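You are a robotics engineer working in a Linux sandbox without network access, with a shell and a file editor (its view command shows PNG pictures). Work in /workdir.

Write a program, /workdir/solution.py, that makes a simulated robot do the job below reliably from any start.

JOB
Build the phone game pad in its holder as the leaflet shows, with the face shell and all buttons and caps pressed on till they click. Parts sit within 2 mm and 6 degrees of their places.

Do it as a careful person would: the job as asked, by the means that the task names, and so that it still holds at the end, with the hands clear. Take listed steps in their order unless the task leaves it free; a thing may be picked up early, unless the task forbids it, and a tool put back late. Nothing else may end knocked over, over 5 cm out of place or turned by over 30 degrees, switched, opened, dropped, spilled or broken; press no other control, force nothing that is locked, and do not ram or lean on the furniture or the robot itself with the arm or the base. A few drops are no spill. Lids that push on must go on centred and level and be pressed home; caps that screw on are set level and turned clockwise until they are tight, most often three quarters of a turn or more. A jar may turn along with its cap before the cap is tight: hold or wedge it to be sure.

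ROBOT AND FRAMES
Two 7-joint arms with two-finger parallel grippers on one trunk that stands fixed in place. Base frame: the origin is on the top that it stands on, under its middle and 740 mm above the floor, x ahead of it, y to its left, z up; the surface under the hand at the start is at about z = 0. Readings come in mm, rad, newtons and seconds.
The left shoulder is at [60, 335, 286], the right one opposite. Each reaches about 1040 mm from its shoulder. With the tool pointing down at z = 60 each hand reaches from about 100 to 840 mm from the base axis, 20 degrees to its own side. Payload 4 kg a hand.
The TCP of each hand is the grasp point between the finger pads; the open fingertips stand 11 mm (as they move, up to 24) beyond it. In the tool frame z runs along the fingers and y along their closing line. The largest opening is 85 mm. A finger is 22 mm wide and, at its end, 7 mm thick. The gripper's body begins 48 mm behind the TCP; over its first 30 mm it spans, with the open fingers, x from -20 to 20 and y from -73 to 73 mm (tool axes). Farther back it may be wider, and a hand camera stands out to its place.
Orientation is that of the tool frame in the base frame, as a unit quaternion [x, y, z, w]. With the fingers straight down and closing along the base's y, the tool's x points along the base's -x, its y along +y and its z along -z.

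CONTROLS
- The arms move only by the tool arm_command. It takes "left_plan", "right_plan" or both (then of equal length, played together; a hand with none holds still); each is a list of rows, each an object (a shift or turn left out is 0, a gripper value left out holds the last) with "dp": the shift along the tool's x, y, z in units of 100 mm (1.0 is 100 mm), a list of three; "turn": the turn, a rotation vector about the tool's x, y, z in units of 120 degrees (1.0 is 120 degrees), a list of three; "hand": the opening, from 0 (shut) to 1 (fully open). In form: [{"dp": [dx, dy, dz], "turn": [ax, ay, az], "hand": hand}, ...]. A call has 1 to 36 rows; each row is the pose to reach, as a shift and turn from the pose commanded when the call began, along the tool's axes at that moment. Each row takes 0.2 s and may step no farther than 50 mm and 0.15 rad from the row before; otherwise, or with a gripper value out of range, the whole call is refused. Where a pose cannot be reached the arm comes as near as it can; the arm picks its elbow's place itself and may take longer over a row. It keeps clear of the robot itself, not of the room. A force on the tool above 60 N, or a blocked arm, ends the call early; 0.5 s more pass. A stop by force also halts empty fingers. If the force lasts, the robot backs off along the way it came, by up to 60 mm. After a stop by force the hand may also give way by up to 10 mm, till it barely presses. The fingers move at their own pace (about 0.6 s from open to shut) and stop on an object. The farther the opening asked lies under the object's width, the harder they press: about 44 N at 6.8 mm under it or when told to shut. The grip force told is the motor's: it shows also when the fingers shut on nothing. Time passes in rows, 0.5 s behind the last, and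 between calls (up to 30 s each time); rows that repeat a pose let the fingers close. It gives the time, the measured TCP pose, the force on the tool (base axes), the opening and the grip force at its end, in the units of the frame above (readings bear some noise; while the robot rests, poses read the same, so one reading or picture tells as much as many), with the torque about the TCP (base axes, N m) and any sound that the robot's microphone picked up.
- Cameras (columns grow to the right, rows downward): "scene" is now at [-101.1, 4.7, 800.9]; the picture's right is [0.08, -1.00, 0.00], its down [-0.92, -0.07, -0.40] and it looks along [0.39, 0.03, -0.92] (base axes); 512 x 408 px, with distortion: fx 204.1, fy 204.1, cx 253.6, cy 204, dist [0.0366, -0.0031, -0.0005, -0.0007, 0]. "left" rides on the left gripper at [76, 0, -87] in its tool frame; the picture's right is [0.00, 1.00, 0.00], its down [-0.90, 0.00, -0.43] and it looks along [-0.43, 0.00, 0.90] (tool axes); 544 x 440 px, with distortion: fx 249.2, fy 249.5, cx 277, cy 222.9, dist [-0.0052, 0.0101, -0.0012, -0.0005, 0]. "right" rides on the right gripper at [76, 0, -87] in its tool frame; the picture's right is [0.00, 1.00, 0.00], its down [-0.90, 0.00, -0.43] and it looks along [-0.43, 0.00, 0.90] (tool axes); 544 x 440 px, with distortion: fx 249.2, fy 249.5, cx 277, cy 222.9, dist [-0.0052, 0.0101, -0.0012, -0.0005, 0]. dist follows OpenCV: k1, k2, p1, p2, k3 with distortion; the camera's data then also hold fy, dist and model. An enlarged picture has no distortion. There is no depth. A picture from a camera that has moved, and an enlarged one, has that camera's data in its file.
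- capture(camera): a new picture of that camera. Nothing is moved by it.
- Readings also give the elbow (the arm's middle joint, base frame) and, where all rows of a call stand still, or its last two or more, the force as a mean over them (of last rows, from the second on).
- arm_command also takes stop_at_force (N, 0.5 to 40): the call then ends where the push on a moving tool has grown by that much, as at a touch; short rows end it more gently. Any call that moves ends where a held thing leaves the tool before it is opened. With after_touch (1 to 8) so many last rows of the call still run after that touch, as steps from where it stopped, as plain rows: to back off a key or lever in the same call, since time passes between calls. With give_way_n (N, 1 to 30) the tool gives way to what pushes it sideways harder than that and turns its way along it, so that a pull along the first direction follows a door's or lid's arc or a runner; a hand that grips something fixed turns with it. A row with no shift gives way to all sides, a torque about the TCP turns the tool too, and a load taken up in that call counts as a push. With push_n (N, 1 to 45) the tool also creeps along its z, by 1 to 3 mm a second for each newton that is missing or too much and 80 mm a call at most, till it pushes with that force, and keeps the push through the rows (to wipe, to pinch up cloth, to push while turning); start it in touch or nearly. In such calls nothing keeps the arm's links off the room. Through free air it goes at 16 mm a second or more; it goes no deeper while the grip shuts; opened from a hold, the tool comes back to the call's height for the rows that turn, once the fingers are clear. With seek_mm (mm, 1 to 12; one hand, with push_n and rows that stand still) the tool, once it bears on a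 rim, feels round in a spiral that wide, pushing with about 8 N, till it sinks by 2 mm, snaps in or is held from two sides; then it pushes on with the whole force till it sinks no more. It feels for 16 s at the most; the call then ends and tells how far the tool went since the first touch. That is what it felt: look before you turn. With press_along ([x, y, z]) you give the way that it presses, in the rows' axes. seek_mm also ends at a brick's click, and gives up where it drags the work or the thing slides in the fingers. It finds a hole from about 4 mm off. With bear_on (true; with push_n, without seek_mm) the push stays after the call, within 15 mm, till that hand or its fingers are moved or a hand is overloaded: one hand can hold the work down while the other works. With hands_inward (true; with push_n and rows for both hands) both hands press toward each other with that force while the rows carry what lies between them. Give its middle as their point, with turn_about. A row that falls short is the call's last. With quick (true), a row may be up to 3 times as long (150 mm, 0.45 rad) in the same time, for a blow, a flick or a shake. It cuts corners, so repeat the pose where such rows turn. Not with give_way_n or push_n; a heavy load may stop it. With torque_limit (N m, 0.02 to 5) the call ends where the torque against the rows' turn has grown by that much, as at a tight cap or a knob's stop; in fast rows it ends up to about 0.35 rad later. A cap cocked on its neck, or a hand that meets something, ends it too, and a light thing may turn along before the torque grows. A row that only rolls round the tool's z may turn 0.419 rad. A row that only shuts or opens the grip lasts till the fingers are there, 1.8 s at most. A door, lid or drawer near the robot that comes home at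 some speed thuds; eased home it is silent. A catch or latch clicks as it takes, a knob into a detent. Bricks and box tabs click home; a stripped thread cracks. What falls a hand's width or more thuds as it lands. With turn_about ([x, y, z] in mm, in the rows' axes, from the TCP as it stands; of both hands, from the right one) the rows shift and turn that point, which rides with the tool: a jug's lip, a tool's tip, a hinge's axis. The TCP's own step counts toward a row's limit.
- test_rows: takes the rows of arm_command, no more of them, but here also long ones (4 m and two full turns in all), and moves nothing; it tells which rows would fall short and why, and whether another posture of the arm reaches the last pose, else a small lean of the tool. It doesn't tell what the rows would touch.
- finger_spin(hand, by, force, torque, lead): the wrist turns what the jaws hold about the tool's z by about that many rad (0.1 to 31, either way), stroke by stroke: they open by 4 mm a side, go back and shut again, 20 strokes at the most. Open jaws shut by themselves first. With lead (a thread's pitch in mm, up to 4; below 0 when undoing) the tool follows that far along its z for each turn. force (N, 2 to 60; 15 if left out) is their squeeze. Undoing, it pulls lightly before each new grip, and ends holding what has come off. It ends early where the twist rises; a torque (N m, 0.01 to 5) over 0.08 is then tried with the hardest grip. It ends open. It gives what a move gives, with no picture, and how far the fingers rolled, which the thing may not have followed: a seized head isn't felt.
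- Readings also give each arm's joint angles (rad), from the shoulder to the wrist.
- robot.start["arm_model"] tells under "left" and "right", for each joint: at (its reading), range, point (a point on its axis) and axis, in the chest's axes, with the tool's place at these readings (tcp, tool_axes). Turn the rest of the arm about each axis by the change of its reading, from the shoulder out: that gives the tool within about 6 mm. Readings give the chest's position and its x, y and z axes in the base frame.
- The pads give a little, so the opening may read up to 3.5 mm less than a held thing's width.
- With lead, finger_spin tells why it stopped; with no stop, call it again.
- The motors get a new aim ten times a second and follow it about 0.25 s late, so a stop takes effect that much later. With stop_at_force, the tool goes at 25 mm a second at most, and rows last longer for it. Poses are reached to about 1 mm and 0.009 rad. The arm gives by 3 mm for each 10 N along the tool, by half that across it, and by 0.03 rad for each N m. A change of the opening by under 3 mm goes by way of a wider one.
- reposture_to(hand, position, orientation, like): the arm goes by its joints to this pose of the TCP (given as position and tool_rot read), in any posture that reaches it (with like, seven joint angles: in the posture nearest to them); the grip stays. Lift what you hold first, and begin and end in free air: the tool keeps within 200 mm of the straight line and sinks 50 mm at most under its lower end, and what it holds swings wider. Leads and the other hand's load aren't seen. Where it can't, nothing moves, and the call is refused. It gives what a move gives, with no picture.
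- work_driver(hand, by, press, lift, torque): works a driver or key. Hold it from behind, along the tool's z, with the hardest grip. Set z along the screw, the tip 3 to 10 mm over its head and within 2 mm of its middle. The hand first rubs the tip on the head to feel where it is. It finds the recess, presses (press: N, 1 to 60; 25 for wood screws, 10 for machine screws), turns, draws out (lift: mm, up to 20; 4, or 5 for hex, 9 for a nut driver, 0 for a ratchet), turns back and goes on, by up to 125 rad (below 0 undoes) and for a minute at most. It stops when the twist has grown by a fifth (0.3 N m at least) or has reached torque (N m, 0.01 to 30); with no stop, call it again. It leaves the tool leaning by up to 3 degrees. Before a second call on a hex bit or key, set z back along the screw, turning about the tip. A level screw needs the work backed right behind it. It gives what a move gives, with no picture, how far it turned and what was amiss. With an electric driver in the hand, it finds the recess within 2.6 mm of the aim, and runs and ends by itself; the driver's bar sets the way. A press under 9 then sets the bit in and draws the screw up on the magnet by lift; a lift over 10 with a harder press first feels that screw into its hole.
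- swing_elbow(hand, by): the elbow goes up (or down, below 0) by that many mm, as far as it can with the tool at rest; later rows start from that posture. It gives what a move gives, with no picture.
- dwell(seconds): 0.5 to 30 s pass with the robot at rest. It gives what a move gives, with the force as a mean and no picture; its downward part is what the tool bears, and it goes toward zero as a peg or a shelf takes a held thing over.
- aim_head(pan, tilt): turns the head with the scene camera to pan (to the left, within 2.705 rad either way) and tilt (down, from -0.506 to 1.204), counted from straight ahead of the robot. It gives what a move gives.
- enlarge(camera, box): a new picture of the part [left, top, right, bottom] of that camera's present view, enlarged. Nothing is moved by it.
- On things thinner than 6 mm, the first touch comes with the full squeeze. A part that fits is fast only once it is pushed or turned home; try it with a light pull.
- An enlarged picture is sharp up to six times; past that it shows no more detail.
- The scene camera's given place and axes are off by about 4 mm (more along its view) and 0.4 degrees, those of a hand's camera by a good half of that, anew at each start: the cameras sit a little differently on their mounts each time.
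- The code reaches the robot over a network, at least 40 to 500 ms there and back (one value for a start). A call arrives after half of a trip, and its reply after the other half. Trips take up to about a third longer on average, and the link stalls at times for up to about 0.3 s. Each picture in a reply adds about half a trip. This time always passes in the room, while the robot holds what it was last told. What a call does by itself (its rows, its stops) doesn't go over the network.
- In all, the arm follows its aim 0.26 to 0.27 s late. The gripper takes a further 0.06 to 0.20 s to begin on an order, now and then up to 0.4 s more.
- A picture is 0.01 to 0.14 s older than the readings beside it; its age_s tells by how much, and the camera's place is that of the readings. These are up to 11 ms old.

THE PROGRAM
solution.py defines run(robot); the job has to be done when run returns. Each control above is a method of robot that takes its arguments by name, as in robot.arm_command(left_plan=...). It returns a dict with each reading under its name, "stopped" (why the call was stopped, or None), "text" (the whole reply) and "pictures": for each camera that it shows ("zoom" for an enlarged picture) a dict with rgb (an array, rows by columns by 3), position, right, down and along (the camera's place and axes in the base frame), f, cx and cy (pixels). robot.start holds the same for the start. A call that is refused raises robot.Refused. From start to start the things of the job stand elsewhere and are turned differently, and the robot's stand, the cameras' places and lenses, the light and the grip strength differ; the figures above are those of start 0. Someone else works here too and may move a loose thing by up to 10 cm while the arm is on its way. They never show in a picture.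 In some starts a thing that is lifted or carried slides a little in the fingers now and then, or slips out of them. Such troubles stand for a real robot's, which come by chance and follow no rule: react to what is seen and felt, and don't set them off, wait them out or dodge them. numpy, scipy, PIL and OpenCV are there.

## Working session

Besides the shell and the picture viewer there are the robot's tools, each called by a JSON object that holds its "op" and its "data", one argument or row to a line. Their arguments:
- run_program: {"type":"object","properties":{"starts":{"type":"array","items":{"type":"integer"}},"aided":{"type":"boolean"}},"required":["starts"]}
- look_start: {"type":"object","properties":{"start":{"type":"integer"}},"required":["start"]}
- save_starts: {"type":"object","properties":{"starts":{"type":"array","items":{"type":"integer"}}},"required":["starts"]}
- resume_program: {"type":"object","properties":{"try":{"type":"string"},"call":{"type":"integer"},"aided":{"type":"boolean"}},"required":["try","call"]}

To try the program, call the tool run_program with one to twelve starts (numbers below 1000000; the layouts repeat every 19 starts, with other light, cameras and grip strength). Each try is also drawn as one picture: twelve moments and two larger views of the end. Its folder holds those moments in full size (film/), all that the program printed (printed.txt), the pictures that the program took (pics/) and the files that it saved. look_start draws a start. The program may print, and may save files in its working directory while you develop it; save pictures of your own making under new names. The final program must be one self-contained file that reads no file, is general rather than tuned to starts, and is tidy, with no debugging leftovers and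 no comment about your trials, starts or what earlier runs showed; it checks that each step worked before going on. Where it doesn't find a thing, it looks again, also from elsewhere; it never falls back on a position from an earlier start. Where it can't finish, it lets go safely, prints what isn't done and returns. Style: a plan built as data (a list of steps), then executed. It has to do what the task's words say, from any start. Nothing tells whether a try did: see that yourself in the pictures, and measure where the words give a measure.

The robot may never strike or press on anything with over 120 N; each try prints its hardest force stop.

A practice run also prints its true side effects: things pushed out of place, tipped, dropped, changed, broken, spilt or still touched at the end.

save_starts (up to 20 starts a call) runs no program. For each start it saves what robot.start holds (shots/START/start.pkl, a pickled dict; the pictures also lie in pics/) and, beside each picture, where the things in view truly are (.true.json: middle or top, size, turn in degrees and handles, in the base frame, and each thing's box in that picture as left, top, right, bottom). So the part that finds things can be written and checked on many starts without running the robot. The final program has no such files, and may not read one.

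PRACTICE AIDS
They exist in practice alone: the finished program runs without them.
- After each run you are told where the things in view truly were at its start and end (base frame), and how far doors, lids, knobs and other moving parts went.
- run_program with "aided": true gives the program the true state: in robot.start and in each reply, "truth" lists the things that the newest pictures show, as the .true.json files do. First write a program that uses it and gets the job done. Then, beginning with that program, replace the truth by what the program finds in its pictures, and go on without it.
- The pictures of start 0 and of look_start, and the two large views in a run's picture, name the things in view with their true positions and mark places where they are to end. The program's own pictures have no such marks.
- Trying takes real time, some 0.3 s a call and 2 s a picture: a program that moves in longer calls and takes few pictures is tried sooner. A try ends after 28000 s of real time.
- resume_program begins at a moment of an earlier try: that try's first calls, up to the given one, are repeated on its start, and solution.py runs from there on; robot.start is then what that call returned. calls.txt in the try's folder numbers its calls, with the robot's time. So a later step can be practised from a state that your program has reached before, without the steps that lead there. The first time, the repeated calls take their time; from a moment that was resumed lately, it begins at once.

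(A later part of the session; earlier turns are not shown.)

```bash
cd /workdir; cat src/d_robot.py src/e_table.py
```

```text
# ---------------------------------------------------------------- the robot

WIDEST = 85.0
PATIENCE = 3000.0                 # the seconds after which the job is given up
MAST = [Prism(circle(52), 0, 70), box(-60, 62, -33, 33, 0, 135), rod((0, 0, 130), (-210, 0, 750), 24)]


def fingertip(width):
    """How far the fingertips stand beyond the TCP at this opening."""
    return min(23.8, np.sqrt(58.5 ** 2 - (width / 2 - 5) ** 2) - 34.2)


def skin(solid, gap):
    """Points all over the surface of a box."""
    axes = [np.linspace(a, b, int(np.ceil((b - a) / gap)) + 1) for a, b in zip(*solid.bounds)]
    points = np.stack(np.meshgrid(*axes), -1).reshape(-1, 3)
    return points[solid.distance(points) > -0.01]


Hand = namedtuple('Hand', 'solids fingers body')


@lru_cache(None)
def hand_model(width):
    """The hand at an opening, in the tool's frame: its solids, and points on fingers and body."""
    tip, half = fingertip(width), width / 2
    knuckle = 58 + 15 * width / WIDEST
    fingers = [box(-11, 11, y, y + 7.3, tip - 36, tip) for y in (half, -half - 7.3)]
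    links = [box(-14, 14, y, y + 24, -48, tip - 34) for y in (half, -half - 24)]
    body = [box(-20, 20, -knuckle, knuckle, -78, -42), box(-36, 36, -50, 50, -145, -78)]
    camera = [box(40, 92, -56, 56, -108, -74), box(36, 92, -25, 25, -150, -108)]
    return Hand(fingers + links + body, np.vstack([skin(s, 3) for s in fingers]),
                np.vstack([skin(s, 14) for s in links + body + camera]))


class Arm:
    """One arm with its hand and camera: what it can reach, and its moves."""

    def __init__(self, rig, side):
        self.rig, self.side = rig, side
        start = rig.robot.start
        model, chest = start['arm_model'][side], np.array(start['chest position'])
        self.zero, self.limits = np.array(model['at']), np.array(model['range'])
        self.pivots, self.axes = model['point'] + chest, model['axis'] / norm(model['axis'])[:, None]
        self.flange = np.eye(4)
        self.flange[:3] = np.c_[np.transpose(model['tool_axes']), model['tcp'] + chest]
        self.base = self.pivots[0, :2]
        self.outward = np.sign(self.base[1])
        self.lens = View(start['pictures'][side])
        self.mount = inv(self.tool) @ self.lens.told       # the camera's pose in the tool's frame
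        self.correction = np.eye(4)       # of the camera's place on its mount
        self.offset = np.eye(4)           # between the camera's told place and the tool's readings
        self.aim = self.tool              # the pose last commanded
        self.holder = None                # where this arm has the holder
        self.mat = None                   # the mat's colour in its camera
        self.parked = self.joints

    def read(self, name):
        return np.array(self.rig.readings[self.side + '_' + name], float)

    @property
    def tool(self):
        place = np.eye(4)
        place[:3] = np.c_[Rotation.from_quat(self.read('tool_rot')).as_matrix(), self.read('position')]
        return place

    @property
    def joints(self):
        return self.read('joint angles')

    @property
    def width(self):
        return float(np.clip(self.read('grip_width'), 0, WIDEST))

    def forward(self, joints):
        """The tool's pose, and the joints' pivots and axes, in a posture."""
        place, pivots, axes = np.eye(4), [], []
        for pivot, axis, angle in zip(self.pivots, self.axes, joints - self.zero):
            pivots.append(carry(place, pivot))
            axes.append(place[:3, :3] @ axis)
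            turn = twist([0, 0, 0, *axis * angle])
            turn[:3, 3] = pivot - carry(turn, pivot)
            place = place @ turn
        return place @ self.flange, np.array(pivots), np.array(axes)

    def may_reach(self, target):
        """Whether the wrist would be neither too near the shoulder nor too far from it."""
        return 235 < norm(carry(target, [0, 0, -310]) - [*self.base, self.pivots[1, 2]]) < 725

    def bearing(self, point):
        """The direction in which a point lies from the arm's base."""
        return np.arctan2(point[1] - self.base[1], point[0] - self.base[0])

    def posture(self, target):
        """The joint angles that reach a pose with the elbow up, or None."""
        if not self.may_reach(target):
            return None
        bearing = self.bearing(carry(target, [0, 0, -310]))
        sense = -self.outward
        joints = np.array([sense * bearing, 0.4, 0, 1.9, 0, 0.9, sense * wrap(yaw_of(target) - bearing)])
        for _ in range(25):
            tool, pivots, axes = self.forward(joints)
            error = np.r_[(target - tool)[:3, 3] / 300, untwist(target @ inv(tool))[3:], -joints[2]]
            if np.abs(error).max() < 3e-4:
                if np.cos(joints[4]) < 0:
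                    joints[4:] = joints[4] + PI, -joints[5], joints[6] + PI
                joints[4:] = wrap(joints[4:])
                inside = (joints > self.limits[:, 0] + 0.02) & (joints < self.limits[:, 1] - 0.02)
                return joints if inside.all() and abs(joints[6]) < 2.9 else None
            slope = np.r_[np.cross(axes, tool[:3, 3] - pivots).T / 300, axes.T, np.eye(7)[2:3]]
            change = np.linalg.solve(slope.T @ slope + 1e-5 * np.eye(7), slope.T @ error)
            joints += change / max(1, np.abs(change).max() / 0.5)
        return None

    def bones(self, joints):
        """The tool's pose, and the ends of the links: base, shoulder, elbow, wrist and hand."""
        tool, pivots, _ = self.forward(joints)
        ends = [[*self.base, 0], [*self.base, pivots[1, 2]], pivots[3], pivots[5], carry(tool, [0, 0, -175])]
        return tool, np.array(ends)

    def solids(self, joints):
        """The links from the base on, and the hand, in a posture."""
        tool, ends = self.bones(joints)
        links = [rod(a, b, radius, 0.9 * radius) for a, b, radius in zip(ends, ends[1:], (47, 56, 52, 47))]
        return links + [s.at(tool) for s in hand_model(round(self.width)).solids]

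    def command(self, name, **arguments):
        try:
            return self.rig.call(name, **arguments)
        finally:
            self.aim = self.tool

    def send(self, poses, width=None, **options):
        """Runs one call through the poses; tells why it ended early, if it did."""
        back = inv(self.aim)
        rows = [{'dp': (v[:3] / 100).tolist(), 'turn': (v[3:] / np.radians(120)).tolist()}
                for v in (untwist(back @ p) for p in poses)]
        if width is not None:
            rows[0]['hand'] = float(np.clip(width / WIDEST, 0, 1))
        reply = self.command('arm_command', **{self.side + '_plan': rows}, **options)
        if any('out of reach' in key for key in reply):
            raise Trouble('the %s arm falls short' % self.side)
        if not reply['stopped'] and 'push_n' not in options:
            self.aim = between(poses[-1], self.tool, 0.3)
        return reply['stopped']

    def way(self, target, step):
        """The poses on the straight way to a target."""
        change = untwist(inv(self.aim) @ target)
        count = int(np.clip(np.ceil(max(norm(change[:3]) / step, norm(change[3:]) / 0.1)), 1, 36))
        return [between(self.aim, target, (k + 1) / count) for k in range(count)]

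    def move(self, target, step=20, width=None):
        stopped = self.send(self.way(target, step), width)
        if stopped:
            raise Trouble('the %s arm stopped: %s' % (self.side, stopped))

    def settle(self, target, within=0.4):
        """Moves to a pose and corrects the level error that is left."""
        for _ in range(4):
            self.move(target)
            if apart(self.tool, target) < within:
                break

    def feel(self, target, force, step=3):
        """Moves toward a pose till the push has grown by the force; tells whether it has."""
        return bool(self.send(self.way(target, step), stop_at_force=force))

    def seek(self):
        """Feels round for the place at which the held thing sinks in."""
        self.send([self.aim] * 2, push_n=10, seek_mm=3)

    def open_to(self, width):
        self.send([self.aim], width)

    def swing(self, joints, target):
        """Goes by the joints to a posture and its pose, in stages if the robot refuses it at one go."""
        try:
            reply = self.command('reposture_to', hand=self.side, position=target[:3, 3].tolist(), like=joints.tolist(),
                                 orientation=Rotation.from_matrix(target[:3, :3]).as_quat().tolist())
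        except Refusal:
            halfway = (self.joints + joints) / 2
            log('refused', self.joints, joints)  #D
            if np.abs(joints - halfway).max() < 0.15:
                raise
            self.swing(halfway, self.forward(halfway)[0])
            return self.swing(joints, target)
        if reply['stopped']:
            raise Trouble('the %s arm stopped: %s' % (self.side, reply['stopped']))

    def sight(self, tool):
        """The view that the camera would have with the tool at a pose."""
        view = copy(self.lens)
        view.camera = tool @ self.mount
        view.blockers = [s.at(tool) for s in hand_model(round(self.width)).solids]
        return view

    def look(self, points):
        """An enlarged picture of these points."""
        sight = self.sight(self.tool)
        view = View(self.rig.enlarge(self.side, sight, points))
        view.camera = self.offset @ view.told @ self.correction
        view.blockers = sight.blockers
        RECORD.append((self.side, self.tool, self.width, cv2.imencode('.jpg', view.rgb, [1, 95, cv2.IMWRITE_JPEG_SAMPLING_FACTOR, cv2.IMWRITE_JPEG_SAMPLING_FACTOR_444])[1], view.told, view.camera, view.f, view.centre))  #D
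        return view


KEYS = {'truth', 'left_mean force', 'right_mean force'}  #D


class Rig:
    """The whole robot, with its newest readings."""

    def __init__(self, robot):
        self.robot, self.readings = robot, dict(robot.start)
        self.arms = [Arm(self, 'left'), Arm(self, 'right')]
        self.sounds = []
        self.deadline = robot.start['clock'] + PATIENCE
        KEYS.update(robot.start)  #D

    def call(self, name, **arguments):
        if self.readings['clock'] > self.deadline:
            raise Overdue('the job takes too long')
        try:
            reply = getattr(self.robot, name)(**arguments)
        except self.robot.Refused as refusal:
            raise Refusal('%s was refused: %s' % (name, refusal))
        self.readings.update(reply)
        self.sounds += re.findall('snap|pop', str(reply.get('heard', '')))
        self.calls = getattr(self, 'calls', 0) + 1  #D
        news = {k: reply[k] for k in set(reply) - KEYS if not any(w in k for w in ('joints allow', 'times; it has', 'stopped (', 'stopped in row', 'taken'))}  #D
        if news:  #D
            log('>>', news)  #D
        if reply['stopped'] and 'as much as was asked' not in reply['stopped']:  #D
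            log('>> stopped', reply['stopped'][:250])  #D
        if 'left the tool' in (reply['stopped'] or ''):
            raise Slip('the part slipped out of the fingers')
        return reply

    def other(self, arm):
        return self.arms[arm is self.arms[0]]

    def enlarge(self, camera, view, points):
        """The enlarged picture of that part of a camera's view in which the points lie."""
        uv = np.clip(view.project(points), 0, view.size)
        zoom = np.clip(((uv.max(0) - uv.min(0) + 12) / view.size).max(), 1 / 6, 1)
        half = view.size * zoom / 2
        middle = np.clip((uv.min(0) + uv.max(0)) / 2, half, view.size - half)
        frame = [int(round(v)) for v in (*middle - half, *middle + half)]
        return self.call('enlarge', camera=camera, box=frame)['pictures']['zoom']


# ---------------------------------------------------------------- the table

@dataclass(eq=False)
class Thing:
    shape: Shape
    place: np.ndarray
    astray: bool = False          # it has toppled or lies on something
    doubtful: bool = False        # it may have toppled, and has to be looked at from several sides

    @property
    def body(self):
        return self.shape.body.at(self.place)

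    def overlaps(self, other):
        """Whether the two could not both lie where they are thought to."""
        def intrudes(a, b):
            middle = carry(inv(b.place), a.place[:3, 3]) * [1, 1, 0] + [0, 0, 1]
            return b.shape.body.distance(middle) < a.shape.spans[0][1] / 2 - 1
        twins = self.shape is other.shape and apart(self.place, other.place) < 15
        return twins or intrudes(self, other) or intrudes(other, self)


def largest(marks):
    """The largest connected run or patch of the marks."""
    labels, count = ndimage.label(marks)
    if not count:
        raise Trouble('the head camera does not show the work place')
    return labels == np.bincount(labels[marks]).argmax()


def footprints(solids, margin):
    """The cells of the table that lie under these solids or within the margin."""
    mask = np.zeros(CELL_X.shape, np.uint8)
    for solid in solids:
        cells = ((ASIDE, AHEAD) - solid.corners[:, 1::-1]) / 2
        cv2.fillConvexPoly(mask, cv2.convexHull(np.int32(cells)), 1)
    return cv2.dilate(mask, np.ones((margin + 1, margin + 1))) > 0


class Table:
    """What is known of the work place, at first from a view of the head camera."""

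    def __init__(self, view):
        self.mat = self.find_mat(view)
        back, left = CELL_X[self.mat].max(), CELL_Y[self.mat].max()
        walls = [box(back + 15, 2000, -2000, 2000, 0, 2000), box(-2000, 2000, left + 15, 2000, 0, 2000)]
        self.tall = MAST + walls + [self.find_leaflet(view)]
        self.holder = self.find_holder(view)
        self.stands = []
        self.loose = []
        self.built = {}           # for each step done, its part's pose in the holder's frame
        self.mistaken = []        # sightings that a closer look did not bear out
        self.upset = set()        # the shapes of which a part may have toppled
        self.unseen = self.mat.copy()

    @staticmethod
    def find_mat(view):
        near = (CELL_X > 0) & (CELL_X < 650)
        view.level(near & (CELL_X < 450) & (np.abs(CELL_Y) < 350))
        across = (view.plain & near).sum(0) > 0.25 * (view.free & near).sum(0) + 3
        across = largest(ndimage.binary_closing(ndimage.binary_opening(across, iterations=5), iterations=15))
        along = largest(view.plain[:, across].sum(1) > 0.15 * view.free[:, across].sum(1))
        return along[:, None] & across

    def find_leaflet(self, view):
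        """A solid round the leaflet, which leans back from its foot."""
        paper = np.pad(view.tints[..., 0] > 0.2, ((1, 0), (0, 0)), constant_values=True)
        paper = ndimage.binary_fill_holes(paper)[1:] & self.mat & (CELL_X > 350)
        paper = ndimage.maximum_filter(largest(ndimage.minimum_filter(paper, 41)), 41)
        cells = np.c_[CELL_X[paper], CELL_Y[paper]]
        left, right = (cells[(cells @ (-1, side)).argmax()] for side in (0.5, -0.5))
        (dx, dy), half = left - right, norm(left - right) / 2 + 3
        upright = pose(*(left + right) / 2, 0, np.arctan2(-dx, dy)) @ twist([0, 0, 0, PI / 2, 0, 0])
        return Prism(np.array([(-3, 0), (195, 0), (195, 270), (125, 270)]), -half, half).at(upright)

    @staticmethod
    def find_holder(view):
        """The holder's pose; its side for the thumb sticks faces the robot."""
        score, place = max(view.sightings(HOLDER, 3), key=lambda s: s[0], default=(0, None))
        if score < 0.3:
            raise Trouble('the holder is not seen')
        return pose(*place[:2, 3], 0, wrap(yaw_of(place) + PI / 2, PI) - PI / 2)

    def fixed(self, finely=False):
        pad = [solid.at(self.holder @ place) for step, place in self.built.items()
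               for solid in (step.shape.floor + step.shape.solids if finely else [step.shape.body])]
        return self.tall + pad + [s.at(self.holder) for s in [HOLDER.body] + HOLDER.solids]

    def solids(self, but=None):
        fixed = self.fixed(finely=but is not None and but.astray)
        return fixed + self.stands + [thing.body for thing in self.loose if thing is not but]

    def seat(self, step):
        """A step's seat in the holder's frame."""
        return next((place for done, place in self.built.items() if done.shape is step.onto), np.eye(4)) @ step.seat

    def pending(self):
        return [step for step in PLAN if step not in self.built]

    def missing(self):
        return Counter(step.shape for step in self.pending()) - Counter(thing.shape for thing in self.loose)

    def distractions(self):
        """The known solids that could be taken for a lost part."""
        pad = [step.shape.body.at(self.holder @ place) for step, place in self.built.items() if not step.shape.large]
        walls = [wall.at(self.holder) for wall in HOLDER.solids]
        return MAST[:2] + pad + walls + self.stands + [thing.body for thing in self.loose]

    def thing_at(self, shape, place):
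        """The thing for a pose that was found from several sides."""
        lowest, middle = carry(place, shape.points)[:, 2].min(), carry(place, shape.middle)
        on_stand = shape.rest and abs(lowest - shape.rest) < 3 and clearance(middle[None], self.stands, 8) < 8
        if tilt_of(place) < (0.05 if shape.large else 0.35) and (lowest < 3.5 or on_stand):
            return Thing(shape, pose(*middle[:2], shape.rest if on_stand else 0, yaw_of(place)))
        return Thing(shape, pose(z=-lowest if lowest < 2 else 0) @ place, astray=True)

    def find_parts(self, view):
        """Adds those of the missing parts that the view shows, the large ones and those on stands first."""
        view.free &= self.mat
        view.cover(self.fixed(), 2)
        if view.free.sum() < 500:
            return
        self.unseen &= ~ndimage.binary_erosion(view.free, iterations=5)
        view.level(view.free)
        for first in (True, False):
            view.cover([thing.body for thing in self.loose] + ([] if first else self.stands), 4)
            found = [(score, Thing(shape, place, doubtful=shape in self.upset))
                     for shape, count in self.missing().items() if (shape.large or shape.rest > 0) == first
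                     for score, place in view.sightings(shape, count + 5)]
            for score, thing in sorted(found, key=lambda f: -f[0]):
                known = self.loose + [t for t in self.mistaken if t.shape is thing.shape]
                if score > 0.4 and self.missing()[thing.shape] and not any(thing.overlaps(t) for t in known):
                    self.loose.append(thing)
            self.note_stands()

    def note_stands(self):
        """The board comes on a block and the rubbers on a rail; both stay when the parts are taken."""
        board, rubbers = ([t.place for t in self.loose if t.shape is s and t.place[2, 3] == s.rest] for s in (BOARD, RUBBER))
        stands = [box(-66, 66, -23.5, 23.5, -11, 0).at(place) for place in board]
        if len(rubbers) == 2 and apart(*rubbers) < 90:
            middle, (dx, dy) = (rubbers[0] + rubbers[1])[:2, 3] / 2, (rubbers[0] - rubbers[1])[:2, 3]
            stands.append(box(-58, 58, -15, 15, 0, 11).at(pose(*middle, 0, np.arctan2(dy, dx))))
        self.stands = stands + [s for s in self.stands if clearance(s.corners.mean(0)[None], stands, 1) > 0]
```

```bash
cd /workdir; cat src/f_plan.py
```

```text
# ---------------------------------------------------------------- finding ways

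HOVER = 65.0
LIMB = 58.0
LEAN = np.radians(71)

# A way to take a part: the arm, the tool's pose in the part's frame, the part's width between the
# fingers and the opening on the way to it. The turn says which of the part's like poses is meant.
Grip = namedtuple('Grip', 'arm hold width opening turn')


def hold_at(turn, shift, tip, width, tilt=0.0):
    """The tool's pose in a part's frame, with the lowest fingertip at this height and the hand leaning by tilt."""
    corner = np.sign(tilt) * pose(x=1)[:3, 3]
    leaning = pose(*2 * corner) @ lean(tilt) @ pose(*-11 * corner)
    return pose(z=tip, yaw=turn) @ pose(x=shift) @ leaning @ pose(z=fingertip(width)) @ DOWN


def setting(thing, hold, most=LEAN):
    """How a held thing is to meet the mat: as nearly upright as the hand can lean."""
    if not thing.astray:
        return np.eye(4)
    up = inv(hold)[:3, 2]
    needed = wrap(np.arctan2(up[0], -up[2]) - 0.7 * PI) + 0.7 * PI
    lie = lean(-np.clip(needed, -0.6, most) if needed < 1.3 * PI else 0) @ DOWN @ inv(hold)
    return pose(*-carry(lie, thing.shape.middle)[:2], -carry(lie, thing.shape.points)[:, 2].min()) @ lie


def off_table(tool, width):
    """The tool's pose, raised if need be so that the fingertips are clear of the table."""
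    return pose(z=max(0, 0.4 - carry(tool, hand_model(round(width)).fingers)[:, 2].min())) @ tool


def stray_holds(thing, frame, held, width):
    """The holds, each with a cost, with the fingers closing along a frame's y and pressing a thing into the held pose.

    A good hold has both pads well on the thing, and sets it down upright without letting it fall.
    """
    shape = thing.shape
    across = carry(inv(frame) @ held, shape.points)[:, 1]
    sides = [carry(inv(frame) @ thing.place, shape.points[y > y.max() - 0.15]) for y in (across, -across)]
    sides = [np.linspace((side.min(0) + side.max(0)) / 2, side, 8).reshape(-1, 3) for side in sides]
    (back, _, bottom), (front, _, top) = np.vstack(sides).min(0), np.vstack(sides).max(0)
    shifts = np.linspace(-45, 45, 7) if shape.large else np.arange(back - 10, front + 18, 2.5)
    for tilt, shift, tip in product((0, 0.1, 0.2, -0.3, 0.33, -0.6, 0.6), shifts, np.arange(top - 1.8, bottom - 5, -1.7)):
        tool = off_table(frame @ hold_at(0, shift, tip, width, tilt), width)
        pads = [carry(inv(tool) @ frame, side) for side in sides]
        depth = min(np.minimum(11 - np.abs(pad[:, 0]), fingertip(width) - pad[:, 2]).max() for pad in pads)
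        if depth > 1:
            hold = inv(held) @ tool
            lie = setting(thing, hold)
            fall, askew = (off_table(lie @ hold, width) - lie @ hold)[2, 3], tilt_of(lie)
            topples = askew + 5 * (askew > 1.4) if shape.height < shape.radius / 2 else min(7, 35 * askew ** 2)
            yield topples + 0.35 * fall + 0.8 * max(0, 5 - depth) + 1.5 * abs(tilt) + 0.03 * abs(shift), hold


def drawn_back(tool, by=HOVER):
    return tool @ pose(z=-by)


def above(tool):
    """The pose from which the tool comes down to set a thing on the mat."""
    return pose(z=25) @ drawn_back(tool, 30)


def like_turns(shape):
    return np.arange(0, 2 * PI - 0.01, shape.period or PI / 12)


class Planner:
    """Works out grips, viewpoints and routes that keep the arms clear of everything known."""

    def __init__(self, rig, table):
        self.rig, self.table = rig, table

    def obstacles(self, arm, but=None):
        """The solids on the table, the other arm where it waits, and the arm's own foot."""
        other = self.rig.other(arm)
        return self.table.solids(but) + other.solids(other.parked) + arm.solids(arm.parked)[:1]

    @staticmethod
    def hand_room(tool, width, solids, enough=6.0):
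        """The fingers' distance from the solids; the rest of the hand has to keep farther off."""
        hand = hand_model(round(width))
        body = carry(tool, hand.body)
        return min(clearance(carry(tool, hand.fingers), solids, enough),
                   clearance(body, solids, enough + 4) - 4, body[:, 2].min() - 4)

    def arm_room(self, arm, joints, solids):
        """The links' distance from the solids."""
        _, ends = arm.bones(joints)
        axis = np.linspace(ends[1:-1], ends[2:], 12).reshape(-1, 3)
        return clearance(axis, solids[:-1], LIMB + 30) - LIMB

    def reaches(self, arm, tools, solids):
        """The arm's posture at the first of these poses, if it can take them all; else None."""
        postures = []
        for tool in tools:
            postures.append(arm.posture(tool))
            if postures[-1] is None or self.arm_room(arm, postures[-1], solids) < 0:
                return None
        return postures[0] if np.ptp(postures, axis=0).max() < 1.2 else None

    def approach_room(self, tool, width, opening, solids):
        """The room that the hand has on its way down to a grip and while it shuts."""
        room = self.hand_room(tool, width, solids)
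        for back in (0, 8, 30, HOVER):
            if room > 0:
                room = min(room, self.hand_room(drawn_back(tool, back), opening, solids))
        return room

    def seat_holds(self, step):
        """The holds with which the fingers fit in at a step's seat, each with a cost."""
        shape, table = step.shape, self.table
        seat = table.seat(step) @ pose(z=step.let_go)
        solids = HOLDER.solids + [s.at(place) for done, place in table.built.items() for s in done.shape.solids]
        (turn, width), holds = shape.spans[0], []
        shifts = (0, -14, 14) if shape.large else (0, -3, 3, -6, 6)
        for extra, shift in product({*like_turns(shape).round(4), round(PI, 4)}, shifts):
            hold = hold_at(turn + extra, shift, shape.tip, width)
            room = min(clearance(carry(seat @ hold, hand_model(round(w)).fingers), solids, 2.5) for w in (width, width + 3))
            if room > 0.7:
                holds.append((abs(shift) / max(shifts) - room, hold))
        return sorted(holds, key=lambda h: h[0])

    def direct_grip(self, thing, step, banned):
        """The best grip with which one arm can both take the thing and put it in its seat."""
        shape, width, options = thing.shape, thing.shape.spans[0][1], []
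        for arm in self.rig.arms:
            solids = self.obstacles(arm, thing)
            seat = arm.holder @ self.table.seat(step) @ pose(z=step.let_go)
            for cost, hold in self.seat_holds(step):
                there = self.reaches(arm, [drawn_back(seat @ hold, 40), seat @ hold], solids[:len(self.table.tall)] + solids[-1:])
                for turn in like_turns(shape) if there is not None else ():
                    tool = thing.place @ pose(yaw=turn) @ hold
                    roll = -arm.outward * wrap(yaw_of(tool) - arm.bearing(tool[:, 3]))
                    effort = abs(roll - there[6]) + 0.5 * abs(roll - arm.joints[6]) + 0.3 * abs(roll)
                    reach = norm(tool[:2, 3] - arm.base) + norm(seat[:2, 3] - arm.base)
                    idle = np.abs(arm.joints - arm.parked).max() < 0.05
                    options.append((2 * cost + 0.5 * effort + reach / 400 + 1.5 * idle, arm, hold, turn, solids))
        return self.first_fit(thing, [(c, Grip(a, h, width, 0, t), s) for c, a, h, t, s in options], banned)

    def any_grip(self, thing, banned):
        """The best grip with which an arm can lift the thing at all, with the hand leaning if need be."""
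        shape, options = thing.shape, []
        tip = shape.tip if thing.place[2, 3] > 5 or shape is BOARD else 1.5
        shifts = (0, -20, 20, -40, 40) if shape.large else (0, -6, 6)
        for arm in self.rig.arms:
            solids = self.obstacles(arm, thing)
            for k, (turn, width) in enumerate(shape.spans if shape.period else shape.spans[:1]):
                for extra, shift, tilt in product({*like_turns(shape).round(4), round(PI, 4)}, shifts,
                                                  np.radians([0, -15, 15, -25, 25, -35, 35, -42, 42, -50, 50])):
                    cost = k + abs(shift) / max(shifts) + 6 * abs(tilt) + norm(thing.place[:2, 3] - arm.base) / 400
                    options.append((cost, Grip(arm, hold_at(turn + extra, shift, tip, width, tilt), width, 0, 0.0), solids))
        return self.first_fit(thing, options, banned)

    def stray_grip(self, thing, banned):
        """A grip across a level axis of a thing that lies anyhow, if possible one that can stand it up again.

        The thing's pose is made to agree with the way in which the shut fingers will hold it.
        """
        shape, middle, ways = thing.shape, carry(thing.place, thing.shape.middle), []
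        for (turn, width), extra in product(shape.spans if shape.period else shape.spans[:1],
                                            {*like_turns(shape).round(4), round(PI, 4)}):
            (x, y, slope), up = (thing.place @ pose(yaw=turn + extra))[:3, 1:3].T
            for roll in {0, np.arcsin(slope) * (abs(slope) > 0.14)} if abs(slope) < 0.6 else ():
                frame = pose(*middle, np.arctan2(-x, y)) @ twist([0, 0, 0, roll, 0, 0])
                tipped = np.arctan2(up @ frame[:3, 0], up @ frame[:3, 2])
                held = frame @ lean(tipped) @ pose(yaw=-turn - extra) @ pose(*-shape.middle)
                ways.append((6 * abs(slope) - abs(roll) + 4 * (-2.7 < tipped < -0.5) + width / 50, frame, held, width))
        obstacles = {arm: self.obstacles(arm, thing) for arm in self.rig.arms}
        for _, frame, held, width in sorted(ways, key=lambda w: w[0]):
            options = [(cost + norm(middle[:2] - arm.base) / 400, Grip(arm, hold, width, 0, 0.0), solids)
                       for cost, hold in stray_holds(thing, frame, held, width) for arm, solids in obstacles.items()]
            grip = self.first_fit(Thing(shape, held), options, banned)
            if grip:
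                thing.place = held
                return grip
        return None

    def first_fit(self, thing, options, banned):
        """The cheapest of the options that has room, given as cost, grip and obstacles; or None."""
        best = (np.inf, None)
        for cost, grip, solids in sorted(options, key=lambda o: o[0]):
            if cost >= best[0]:
                break
            tool = self.tool_at(thing, grip)
            if not grip.arm.may_reach(tool) or any(a is grip.arm and np.abs(t - tool)[:3, :3].max() < 0.2
                                                    and apart(t, tool) < 10 for a, t in banned):
                continue
            for spare, extra in ((10, 0), (5, 1.5)):
                room = self.approach_room(tool, grip.width, grip.width + spare, solids)
                total = cost + extra + max(0, 4 - room)
                if room > 1 and total < best[0] and self.reaches(grip.arm, [drawn_back(tool), tool], solids) is not None:
                    best = (total, grip._replace(opening=grip.width + spare))
        return best[1]

    @staticmethod
    def tool_at(thing, grip):
        """The tool's pose for a grip."""
        return off_table(thing.place @ pose(yaw=grip.turn) @ grip.hold, grip.width)

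    def free_place(self, thing, grip, step, most=LEAN):
        """A pose on the mat to set a held thing down at, from where it can be taken to its seat."""
        arm, table, shape, lie = grip.arm, self.table, thing.shape, setting(thing, grip.hold, most)
        lie = pose(yaw=-yaw_of(lie @ grip.hold)) @ lie
        free = table.mat & ~table.unseen & ~footprints(table.solids(thing), 0)
        room = 2 * cv2.distanceTransform(np.uint8(free), cv2.DIST_L2, 3)
        seat = table.holder @ table.seat(step)
        finishers = [a for a in self.rig.arms if 250 < norm(seat[:2, 3] - a.base) < 700] or self.rig.arms
        solids, options = self.obstacles(arm, thing), []
        for i, j in np.argwhere(room[::8, ::8] > shape.radius + 16) * 8:
            spot = np.array([CELL_X[i, j], CELL_Y[i, j]])
            if norm(spot) > 190 and any(280 < norm(spot - a.base) < 650 for a in finishers):
                cost = norm(spot - seat[:2, 3]) + 0.5 * norm(spot - arm.tool[:2, 3]) - 5 * min(room[i, j] - shape.radius, 50)
                best = arm.bearing(spot) if thing.astray else yaw_of(arm.tool)
                options += [(cost + (40 + 110 * thing.astray) * abs(yaw), pose(*spot, 0, best + yaw) @ lie)
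                            for yaw in np.arange(-5, 7) * PI / 6]
        for _, place in sorted(options, key=lambda o: o[0]):
            tool = off_table(place @ grip.hold, grip.width)
            if (arm.may_reach(tool) and self.approach_room(tool, grip.width, grip.width + 8, solids) > 4.5
                    and self.reaches(arm, [above(tool), tool], solids) is not None):
                return place
        if thing.astray and most > 0.5:
            return self.free_place(thing, grip, step, most - 0.4)
        raise Trouble('there is no free place for the %s' % shape.name)

    def viewpoint(self, arm, point, height, yaws, aside=0.0, slants=(0.25, 0.0, 0.5)):
        """A pose of the tool, at about this height, from which its camera sees the point; or None."""
        solids = self.obstacles(arm)
        for z, slant, yaw in product((height, height + 70, height + 140), slants, yaws):
            tool = pose(*point[:2], z, yaw) @ pose(slant * (z + 87) - 76, aside) @ DOWN
            if self.hand_room(tool, WIDEST, solids, 20) < 15:
                continue
            joints = self.reaches(arm, [tool], solids)
            if joints is not None:
                sight = arm.sight(tool)
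                sight.blockers += self.table.tall + solids[len(self.table.solids()):] + arm.solids(joints)[1:3]
                if sight.shows(np.array([point])).all():
                    return tool
        return None

    def route(self, arm, target, load=None, but=None):
        """The postures by which the arm gets to a pose, with the points of a load in the tool's frame."""
        start, goal = arm.joints, arm.posture(target)
        if goal is None:
            raise Refusal('the %s arm cannot get there' % arm.side)
        solids, width = self.obstacles(arm, but), arm.width

        def room(joints):
            tool = arm.forward(joints)[0]
            points = carry(tool, hand_model(round(width)).fingers[::7] if load is None else load)
            return min(self.hand_room(tool, width, solids, 15), self.arm_room(arm, joints, solids) + 10,
                       clearance(points, solids, 15), points[:, 2].min() - 5)

        @lru_cache(None)
        def clear(i, j):
            a, b = stations[i], stations[j]
            count = int(np.abs(b - a)[:6].max() / 0.04 + abs(b - a)[6] / 0.2) + 3
            least = min(room(a), room(b), 13) - 2
            return all(room(q) > least for q in np.linspace(a, b, count)[1:-1])

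        stations = [start, goal]
        if clear(0, 1):
            return [goal]
        stations += [q for q in self.waypoints(arm, target, goal) if q is not None and room(q) > 10]
        lengths = norm(np.array(stations)[:, None, :6] - np.array(stations)[:, :6])
        ways = [(0, i, j, 1) for i, j in product(range(2, len(stations)), repeat=2)]
        ways.sort(key=lambda w: lengths[w[:-1], w[1:]].sum() + 0.4 * (w[1] != w[2]))
        for _, i, j, _ in ways[:4000]:
            if clear(0, i) and clear(j, 1) and clear(i, j):
                return [stations[k] for k in dict.fromkeys((i, j, 1))]
        raise Refusal('the %s arm finds no way there' % arm.side)

    @staticmethod
    def waypoints(arm, target, goal):
        """Postures round both ends of a move, and on arcs between them."""
        for end, dx, dy, dz in product((arm.tool, target), (-90, 0, 60), (-70, 0, 70), (0, 70)):
            yield arm.posture(pose(dx, dy, dz) @ end)
        level = max(arm.tool[2, 3], target[2, 3])
        for radius, z in product((270, 350, 450, 580), (level, level + 50, level + 130, 400)):
            joints = arm.posture(pose(arm.base[0] + radius, arm.base[1], z) @ DOWN)
            for share in (0, 0.5, 1) if joints is not None else ():
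                first, *_, last = arm.joints + share * (goal - arm.joints)
                yield np.r_[first, joints[1:6], last]

    def waiting_posture(self, arm):
        """A posture high up and as far out to the arm's own side as the walls allow."""
        for bearing in arm.outward * np.radians([60, 45, 30, 15]):
            tool = pose(*arm.base, 330, bearing) @ pose(x=290) @ DOWN
            if self.hand_room(tool, WIDEST, self.table.tall, 30) > 25:
                return arm.posture(tool)
        return arm.parked
```

```bash
cd /workdir; sed -n 1,270p src/g_work.py
```

```text
# ---------------------------------------------------------------- looking round

class Scout:
    """Moves the arms about and finds out where things are."""

    def __init__(self, rig):
        self.rig = rig
        self.table = self.planner = None
        self.lens = None              # the head camera's view
        self.head = np.eye(4)         # the correction of its place
        self.held = None              # the thing in a hand, with its grip

    def travel(self, arm, target):
        """Takes the tool to a pose by a clear route, with the other arm out of the way."""
        self.park(self.rig.other(arm))
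        self.drive(arm, target)

    def drive(self, arm, target):
        thing, load = None, None
        if self.held and self.held[1].arm is arm:
            thing, grip = self.held
            load = carry(inv(grip.hold), thing.shape.body.corners)
        route = self.planner.route(arm, target, load, thing)
        for joints in route[:-1]:
            arm.swing(joints, arm.forward(joints)[0])
        if np.abs(route[-1] - arm.joints).max() > 0.01:
            arm.swing(route[-1], target)

    def park(self, arm):
        if np.abs(arm.joints - arm.parked).max() > 0.05:
            self.drive(arm, arm.forward(arm.parked)[0])

    def head_pictures(self):
        """The table in enlarged pictures of the head camera."""
        self.rig.call('aim_head', pan=0.0, tilt=1.1)
        self.lens = View(self.rig.call('capture', camera='scene')['pictures']['scene'])
        cells = [spots(rounded(290, 335, 0, x, y), 0) for x in (620, 350, 80) for y in range(-660, 661, 330)]
        return [self.rig.enlarge('scene', self.lens, cell) for cell in cells]

    def overhead(self, views):
        return Overhead(views, MAST + [s for arm in self.rig.arms for s in arm.solids(arm.joints)])

    def set_up(self):
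        """Finds the fixed things, calibrates the cameras on the holder and looks for the parts."""
        for arm in self.rig.arms:
            target = pose(arm.base[0] + 270, arm.base[1], 430) @ DOWN
            arm.parked = arm.posture(target)
            arm.swing(arm.parked, target)
        pictures = self.head_pictures()
        hiding = MAST + [s for arm in self.rig.arms for s in arm.solids(arm.joints)]
        self.table = Table(Overhead([View(p) for p in pictures], hiding))
        close = self.rig.enlarge('scene', self.lens, carry(self.table.holder, spots(rounded(230, 140), 12)))
        self.planner = Planner(self.rig, self.table)
        for arm in self.rig.arms:
            arm.parked = self.planner.waiting_posture(arm)
        for arm in self.rig.arms[::-1]:
            if not (self.calibrate(arm, 0.0) or self.calibrate(arm, 0.3)):
                raise Trouble('the %s camera does not show the holder well' % arm.side)
        holder = self.rig.arms[0].holder
        self.head, _, shares = calibrate([View(close)], HOLDER, holder, np.zeros(6), 4.5)
        log('head', untwist(self.head) * [1, 1, 1, 1e3, 1e3, 1e3], shares)  #D
        views = [View(p, self.head) for p in pictures]
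        self.table = self.planner.table = Table(Overhead(views, hiding))
        self.table.holder = holder
        self.table.find_parts(Overhead(views, hiding))
        log('missing', [s.name for s in self.table.missing()])  #D
        self.explore(list(self.table.missing()))
        for t in self.table.loose:  #D
            log(t.shape.name, t.place[:3, 3].round(), np.degrees(yaw_of(t.place)).round())  #D

    def calibrate(self, arm, turn):
        """Finds how the hand's camera sits on its mount, and where this arm has the holder; tells whether it has."""
        holder, views, tools = self.table.holder, [], []
        bearing = arm.bearing(holder[:, 3]) + turn
        for roll, height, aside in ((-2.3, 190, 50), (-1.4, 90, -20), (-0.5, 170, -50), (0.5, 90, 20), (1.4, 150, 60),
                                    (2.3, 110, -40)):
            yaws = bearing + roll + np.array([0, 0.3, -0.3, 0.6, -0.6])
            tool = self.planner.viewpoint(arm, holder[:3, 3] + [0, 0, 12], height, yaws, aside)
            if tool is not None:
                self.travel(arm, tool)
                views.append(arm.look(carry(holder, spots(rounded(215, 125), 12))))
                tools.append(arm.tool)
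        if len(views) < 3:
            return False
        slope = np.vstack([np.c_[tool[:3, :3], np.eye(3, 2)] for tool in tools])
        gaps = np.concatenate([(tool - view.told)[:3, 3] for tool, view in zip(tools, views)])
        arm.offset = pose(*np.linalg.lstsq(slope, gaps, rcond=None)[0][3:])
        for view in views:
            view.camera = view.told = arm.offset @ view.told
        arm.correction, arm.holder, shares = calibrate(views, HOLDER, holder, (20, 20, 0, 0, 0, 0.1))
        log(arm.side, 'calibrated', arm.offset[:2, 3], untwist(arm.correction) * [1, 1, 1, 1e3, 1e3, 1e3], arm.holder[:2, 3], np.degrees(yaw_of(arm.holder)), shares)  #D
        if shares.min() < 0.45:
            return False
        mounts = [inv(tool) @ view.told @ arm.correction for tool, view in zip(tools, views)]
        arm.mount = mounts[0] @ twist(np.mean([untwist(inv(mounts[0]) @ m) for m in mounts], 0))
        around = carry(arm.holder, rim(rounded(240, 150), 0, gap=5)[:, :3])
        arm.mat = np.median(tints_of(np.hstack([view.sample(view.project(around)[None], view.rgb) for view in views])[0]), 0)
        self.table.holder = arm.holder
        return True

    def look_round(self, point):
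        """Looks for missing parts round a point of the table, with a hand's camera."""
        for arm in sorted(self.rig.arms, key=lambda a: norm(point[:2] - a.base)):
            bearing = arm.bearing(point)
            tool = self.planner.viewpoint(arm, point, 190, bearing + np.array([0, 0.8, -0.8, 1.6, -1.6, 2.4, -2.4]))
            if tool is not None and self.visit(arm, tool):
                self.table.find_parts(self.overhead([arm.look(spots(circle(150, *point[:2]), 0))]))
                return

    def visit(self, arm, tool):
        """Goes to a viewpoint; tells whether there was a way."""
        try:
            self.travel(arm, tool)
        except Refusal:
            return False
        return True

    def explore(self, shapes):
        """Looks into the places not yet seen until none of these shapes is missing."""
        table = self.table
        table.unseen &= ~footprints(table.fixed() + [arm.solids(arm.parked)[0] for arm in self.rig.arms], 8)
        for _ in range(12):
            open_cells = ndimage.binary_erosion(table.unseen, iterations=3)
            if not (open_cells.any() and any(table.missing()[shape] for shape in shapes)):
                return
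            weight = cv2.GaussianBlur(np.float32(open_cells), (0, 0), 25) * open_cells * (1.2 - CELL_X / AHEAD)
            cell = np.unravel_index(weight.argmax(), weight.shape)
            point = np.array([CELL_X[cell], CELL_Y[cell], 5.0])
            log('explore', point, [s.name for s in table.missing()])  #D
            self.look_round(point)
            table.unseen &= np.hypot(CELL_X - point[0], CELL_Y - point[1]) > 35

    def survey(self):
        """Looks again where the loose parts lie, as far as the head camera shows the table; gives its view."""
        for arm in self.rig.arms:
            self.park(arm)
        view, table = self.overhead([View(p, self.head) for p in self.head_pictures()]), self.table
        before, table.loose = table.loose, [thing for thing in table.loose if thing.astray]
        hidden, table.unseen = ~ndimage.binary_erosion(view.free, iterations=5), table.mat.copy()
        table.find_parts(view)
        for old in before:
            there = [thing for thing in table.loose if old.overlaps(thing)]
            if not there and table.missing()[old.shape] and (hidden & footprints([old.body], 0)).any():
                table.loose.append(old)
            elif there and there[0].shape is old.shape and apart(there[0].place, old.place) < 5:
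                there[0].doubtful = old.doubtful
        log('survey: missing', [s.name for s in table.missing()])  #D
        return view

    def views_round(self, shape, point, reach):
        """Pictures from several sides of the space within reach of a point, each with its odds for the shape."""
        def viewpoints(arm):
            tools = (self.planner.viewpoint(arm, point, point[2] + 45 + 1.3 * reach, yaws, slants=(0.5, 0.35, 0.15))
                     for yaws in arm.bearing(point) + np.add.outer([-2.1, 0, 2.1], [0, 0.4, -0.4, 0.8, -0.8]))
            return arm, [tool for tool in tools if tool is not None]

        arm, tools = max(map(viewpoints, self.rig.arms), key=lambda v: len(v[1]) - norm(point[:2] - v[0].base) / 1000)
        views = []
        for tool in tools:
            if self.visit(arm, tool):
                if arm.width < WIDEST - 5:
                    arm.open_to(WIDEST)
                view = arm.look(np.vstack([spots(circle(reach, *point[:2]), point[2] + z) for z in (-10, 10)]))
                ceiling = 2 - 2 * np.float32(silhouette(view, view.blockers[:4] + self.table.distractions()))
                view.odds = {tint: np.minimum(odds, ceiling) for tint, odds in odds_of(view, shape, arm.mat, point).items()}
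                views.append(view)
        return views

    def candidates(self, shape, point, reach):
        """The poses, the best first and each with its rating, in which a part may lie within reach of a point."""
        views = self.views_round(shape, point, reach)
        if len(views) < 2:
            return []
        points = [*gather(views, shape, point, reach, self.table.fixed(finely=True))] + [point] * shape.large
        found = sorted((attitude(views, shape, p) for p in points), key=lambda f: -f[1])
        for place, rating in found:  #D
            log('candidate', len(RECORD) - len(views), len(views), shape.name, reach, carry(place, shape.middle), 'tilt', np.degrees(tilt_of(place)), 'rating', rating)  #D
        for k in range(len(views) if found else 0):  #D
            RECORD[-1 - k] += (shape.name, found[0][0])  #D
        return found

    def examine(self, shape, point, reach=0):
        """Looks for a part that lies anyhow at a point or within reach of it; gives it, or None."""
        leads = [carry(place, shape.middle) for place, rating in self.candidates(shape, point, reach)
                 if rating > 0.5] if reach else [point]
        for lead in leads[:2]:
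            for place, rating in self.candidates(shape, lead, shape.radius + 14)[:1]:
                if rating > 0.57:
                    return self.table.thing_at(shape, place)
        return None

    def track(self, shape, point, near=False):
        """Looks for a part that has fallen or toppled: at a point, round it, on the holder, then all over the table."""
        def leads():
            if near:
                yield point, 0
            yield point * [1, 1, 0] + [0, 0, 10], 125
            if norm(point[:2] - self.table.holder[:2, 3]) > 20:
                yield self.table.holder[:3, 3] + [0, 0, 25], 110
            for blob in self.survey().blobs(shape, 3):
                yield blob, 30

        self.table.upset.add(shape)
        for lead, reach in leads():
            if not self.table.missing()[shape]:
                return
            thing = self.examine(shape, lead, reach)
            if thing:
                return self.table.loose.append(thing)

    def find(self, shape):
        """The known things of a shape, after looking for them if there are none."""
        for search_more in (lambda: None, lambda: self.explore([shape]), lambda: self.track(shape, self.table.holder[:3, 3]),
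                            lambda: self.explore([shape])):
            search_more()
            things = [t for t in self.table.loose if t.shape is shape]
            if things:
                return things
        raise Trouble('no %s is to be found' % shape.name)

    def inspect(self, arm, thing):
        """Measures a loose thing from close by; tells whether it stands there."""
        shape = thing.shape
        view = arm.look(carry(thing.place, shape.body.corners * [1 + 12 / shape.radius, 1 + 12 / shape.radius, 1]))
        guesses = [pose(*thing.place[:2, 3], z, yaw_of(thing.place)) for z in {0.0, shape.rest}]
        try:
            place, share = max((recognise(view, shape, g, 12, 0.2) for g in guesses), key=lambda f: f[1])
        except Trouble:
            return False
        log('inspect', len(RECORD) - 1, shape.name, place[:3, 3], np.degrees(yaw_of(place)), 'moved', apart(place, thing.place), 'share', share)  #D
        if share > 0.55:
            thing.place = place
        return share > 0.55

    def look_again(self, thing):
        """Looks for a thing that is not where or as it was thought to be."""
        table, point = self.table, thing.place[:3, 3] * [1, 1, 0] + [0, 0, 5]
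        table.loose.remove(thing)
        table.mistaken = table.mistaken[-3:] + [thing]
        self.look_round(point)
        if table.missing()[thing.shape]:
            self.track(thing.shape, point)


# ---------------------------------------------------------------- doing the job

class Worker(Scout):
    """Carries the plan out."""

    def __init__(self, rig):
        super().__init__(rig)
        self.banned = []              # arms with the poses at which their grips have failed
        self.shaken = False           # whether something may have fallen on the pad

    def choose(self, things, step):
        """The thing to take next and the grip; also tells whether that grip serves for the seat."""
        things = sorted(things, key=lambda t: apart(t.place, self.table.holder))
        for thing in things:
            grip = self.planner.direct_grip(thing, step, self.banned)
            if grip:
                return thing, grip, True
        for thing in things:
            grip = self.planner.any_grip(thing, self.banned)
            if grip:
                return thing, grip, False
        self.banned = []
        raise Trouble('no hand can get at the %s' % step.shape.name)

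    def approach(self, thing, grip):
        """Brings the hand over a thing and measures it from there; tells whether the grip still suits."""
```

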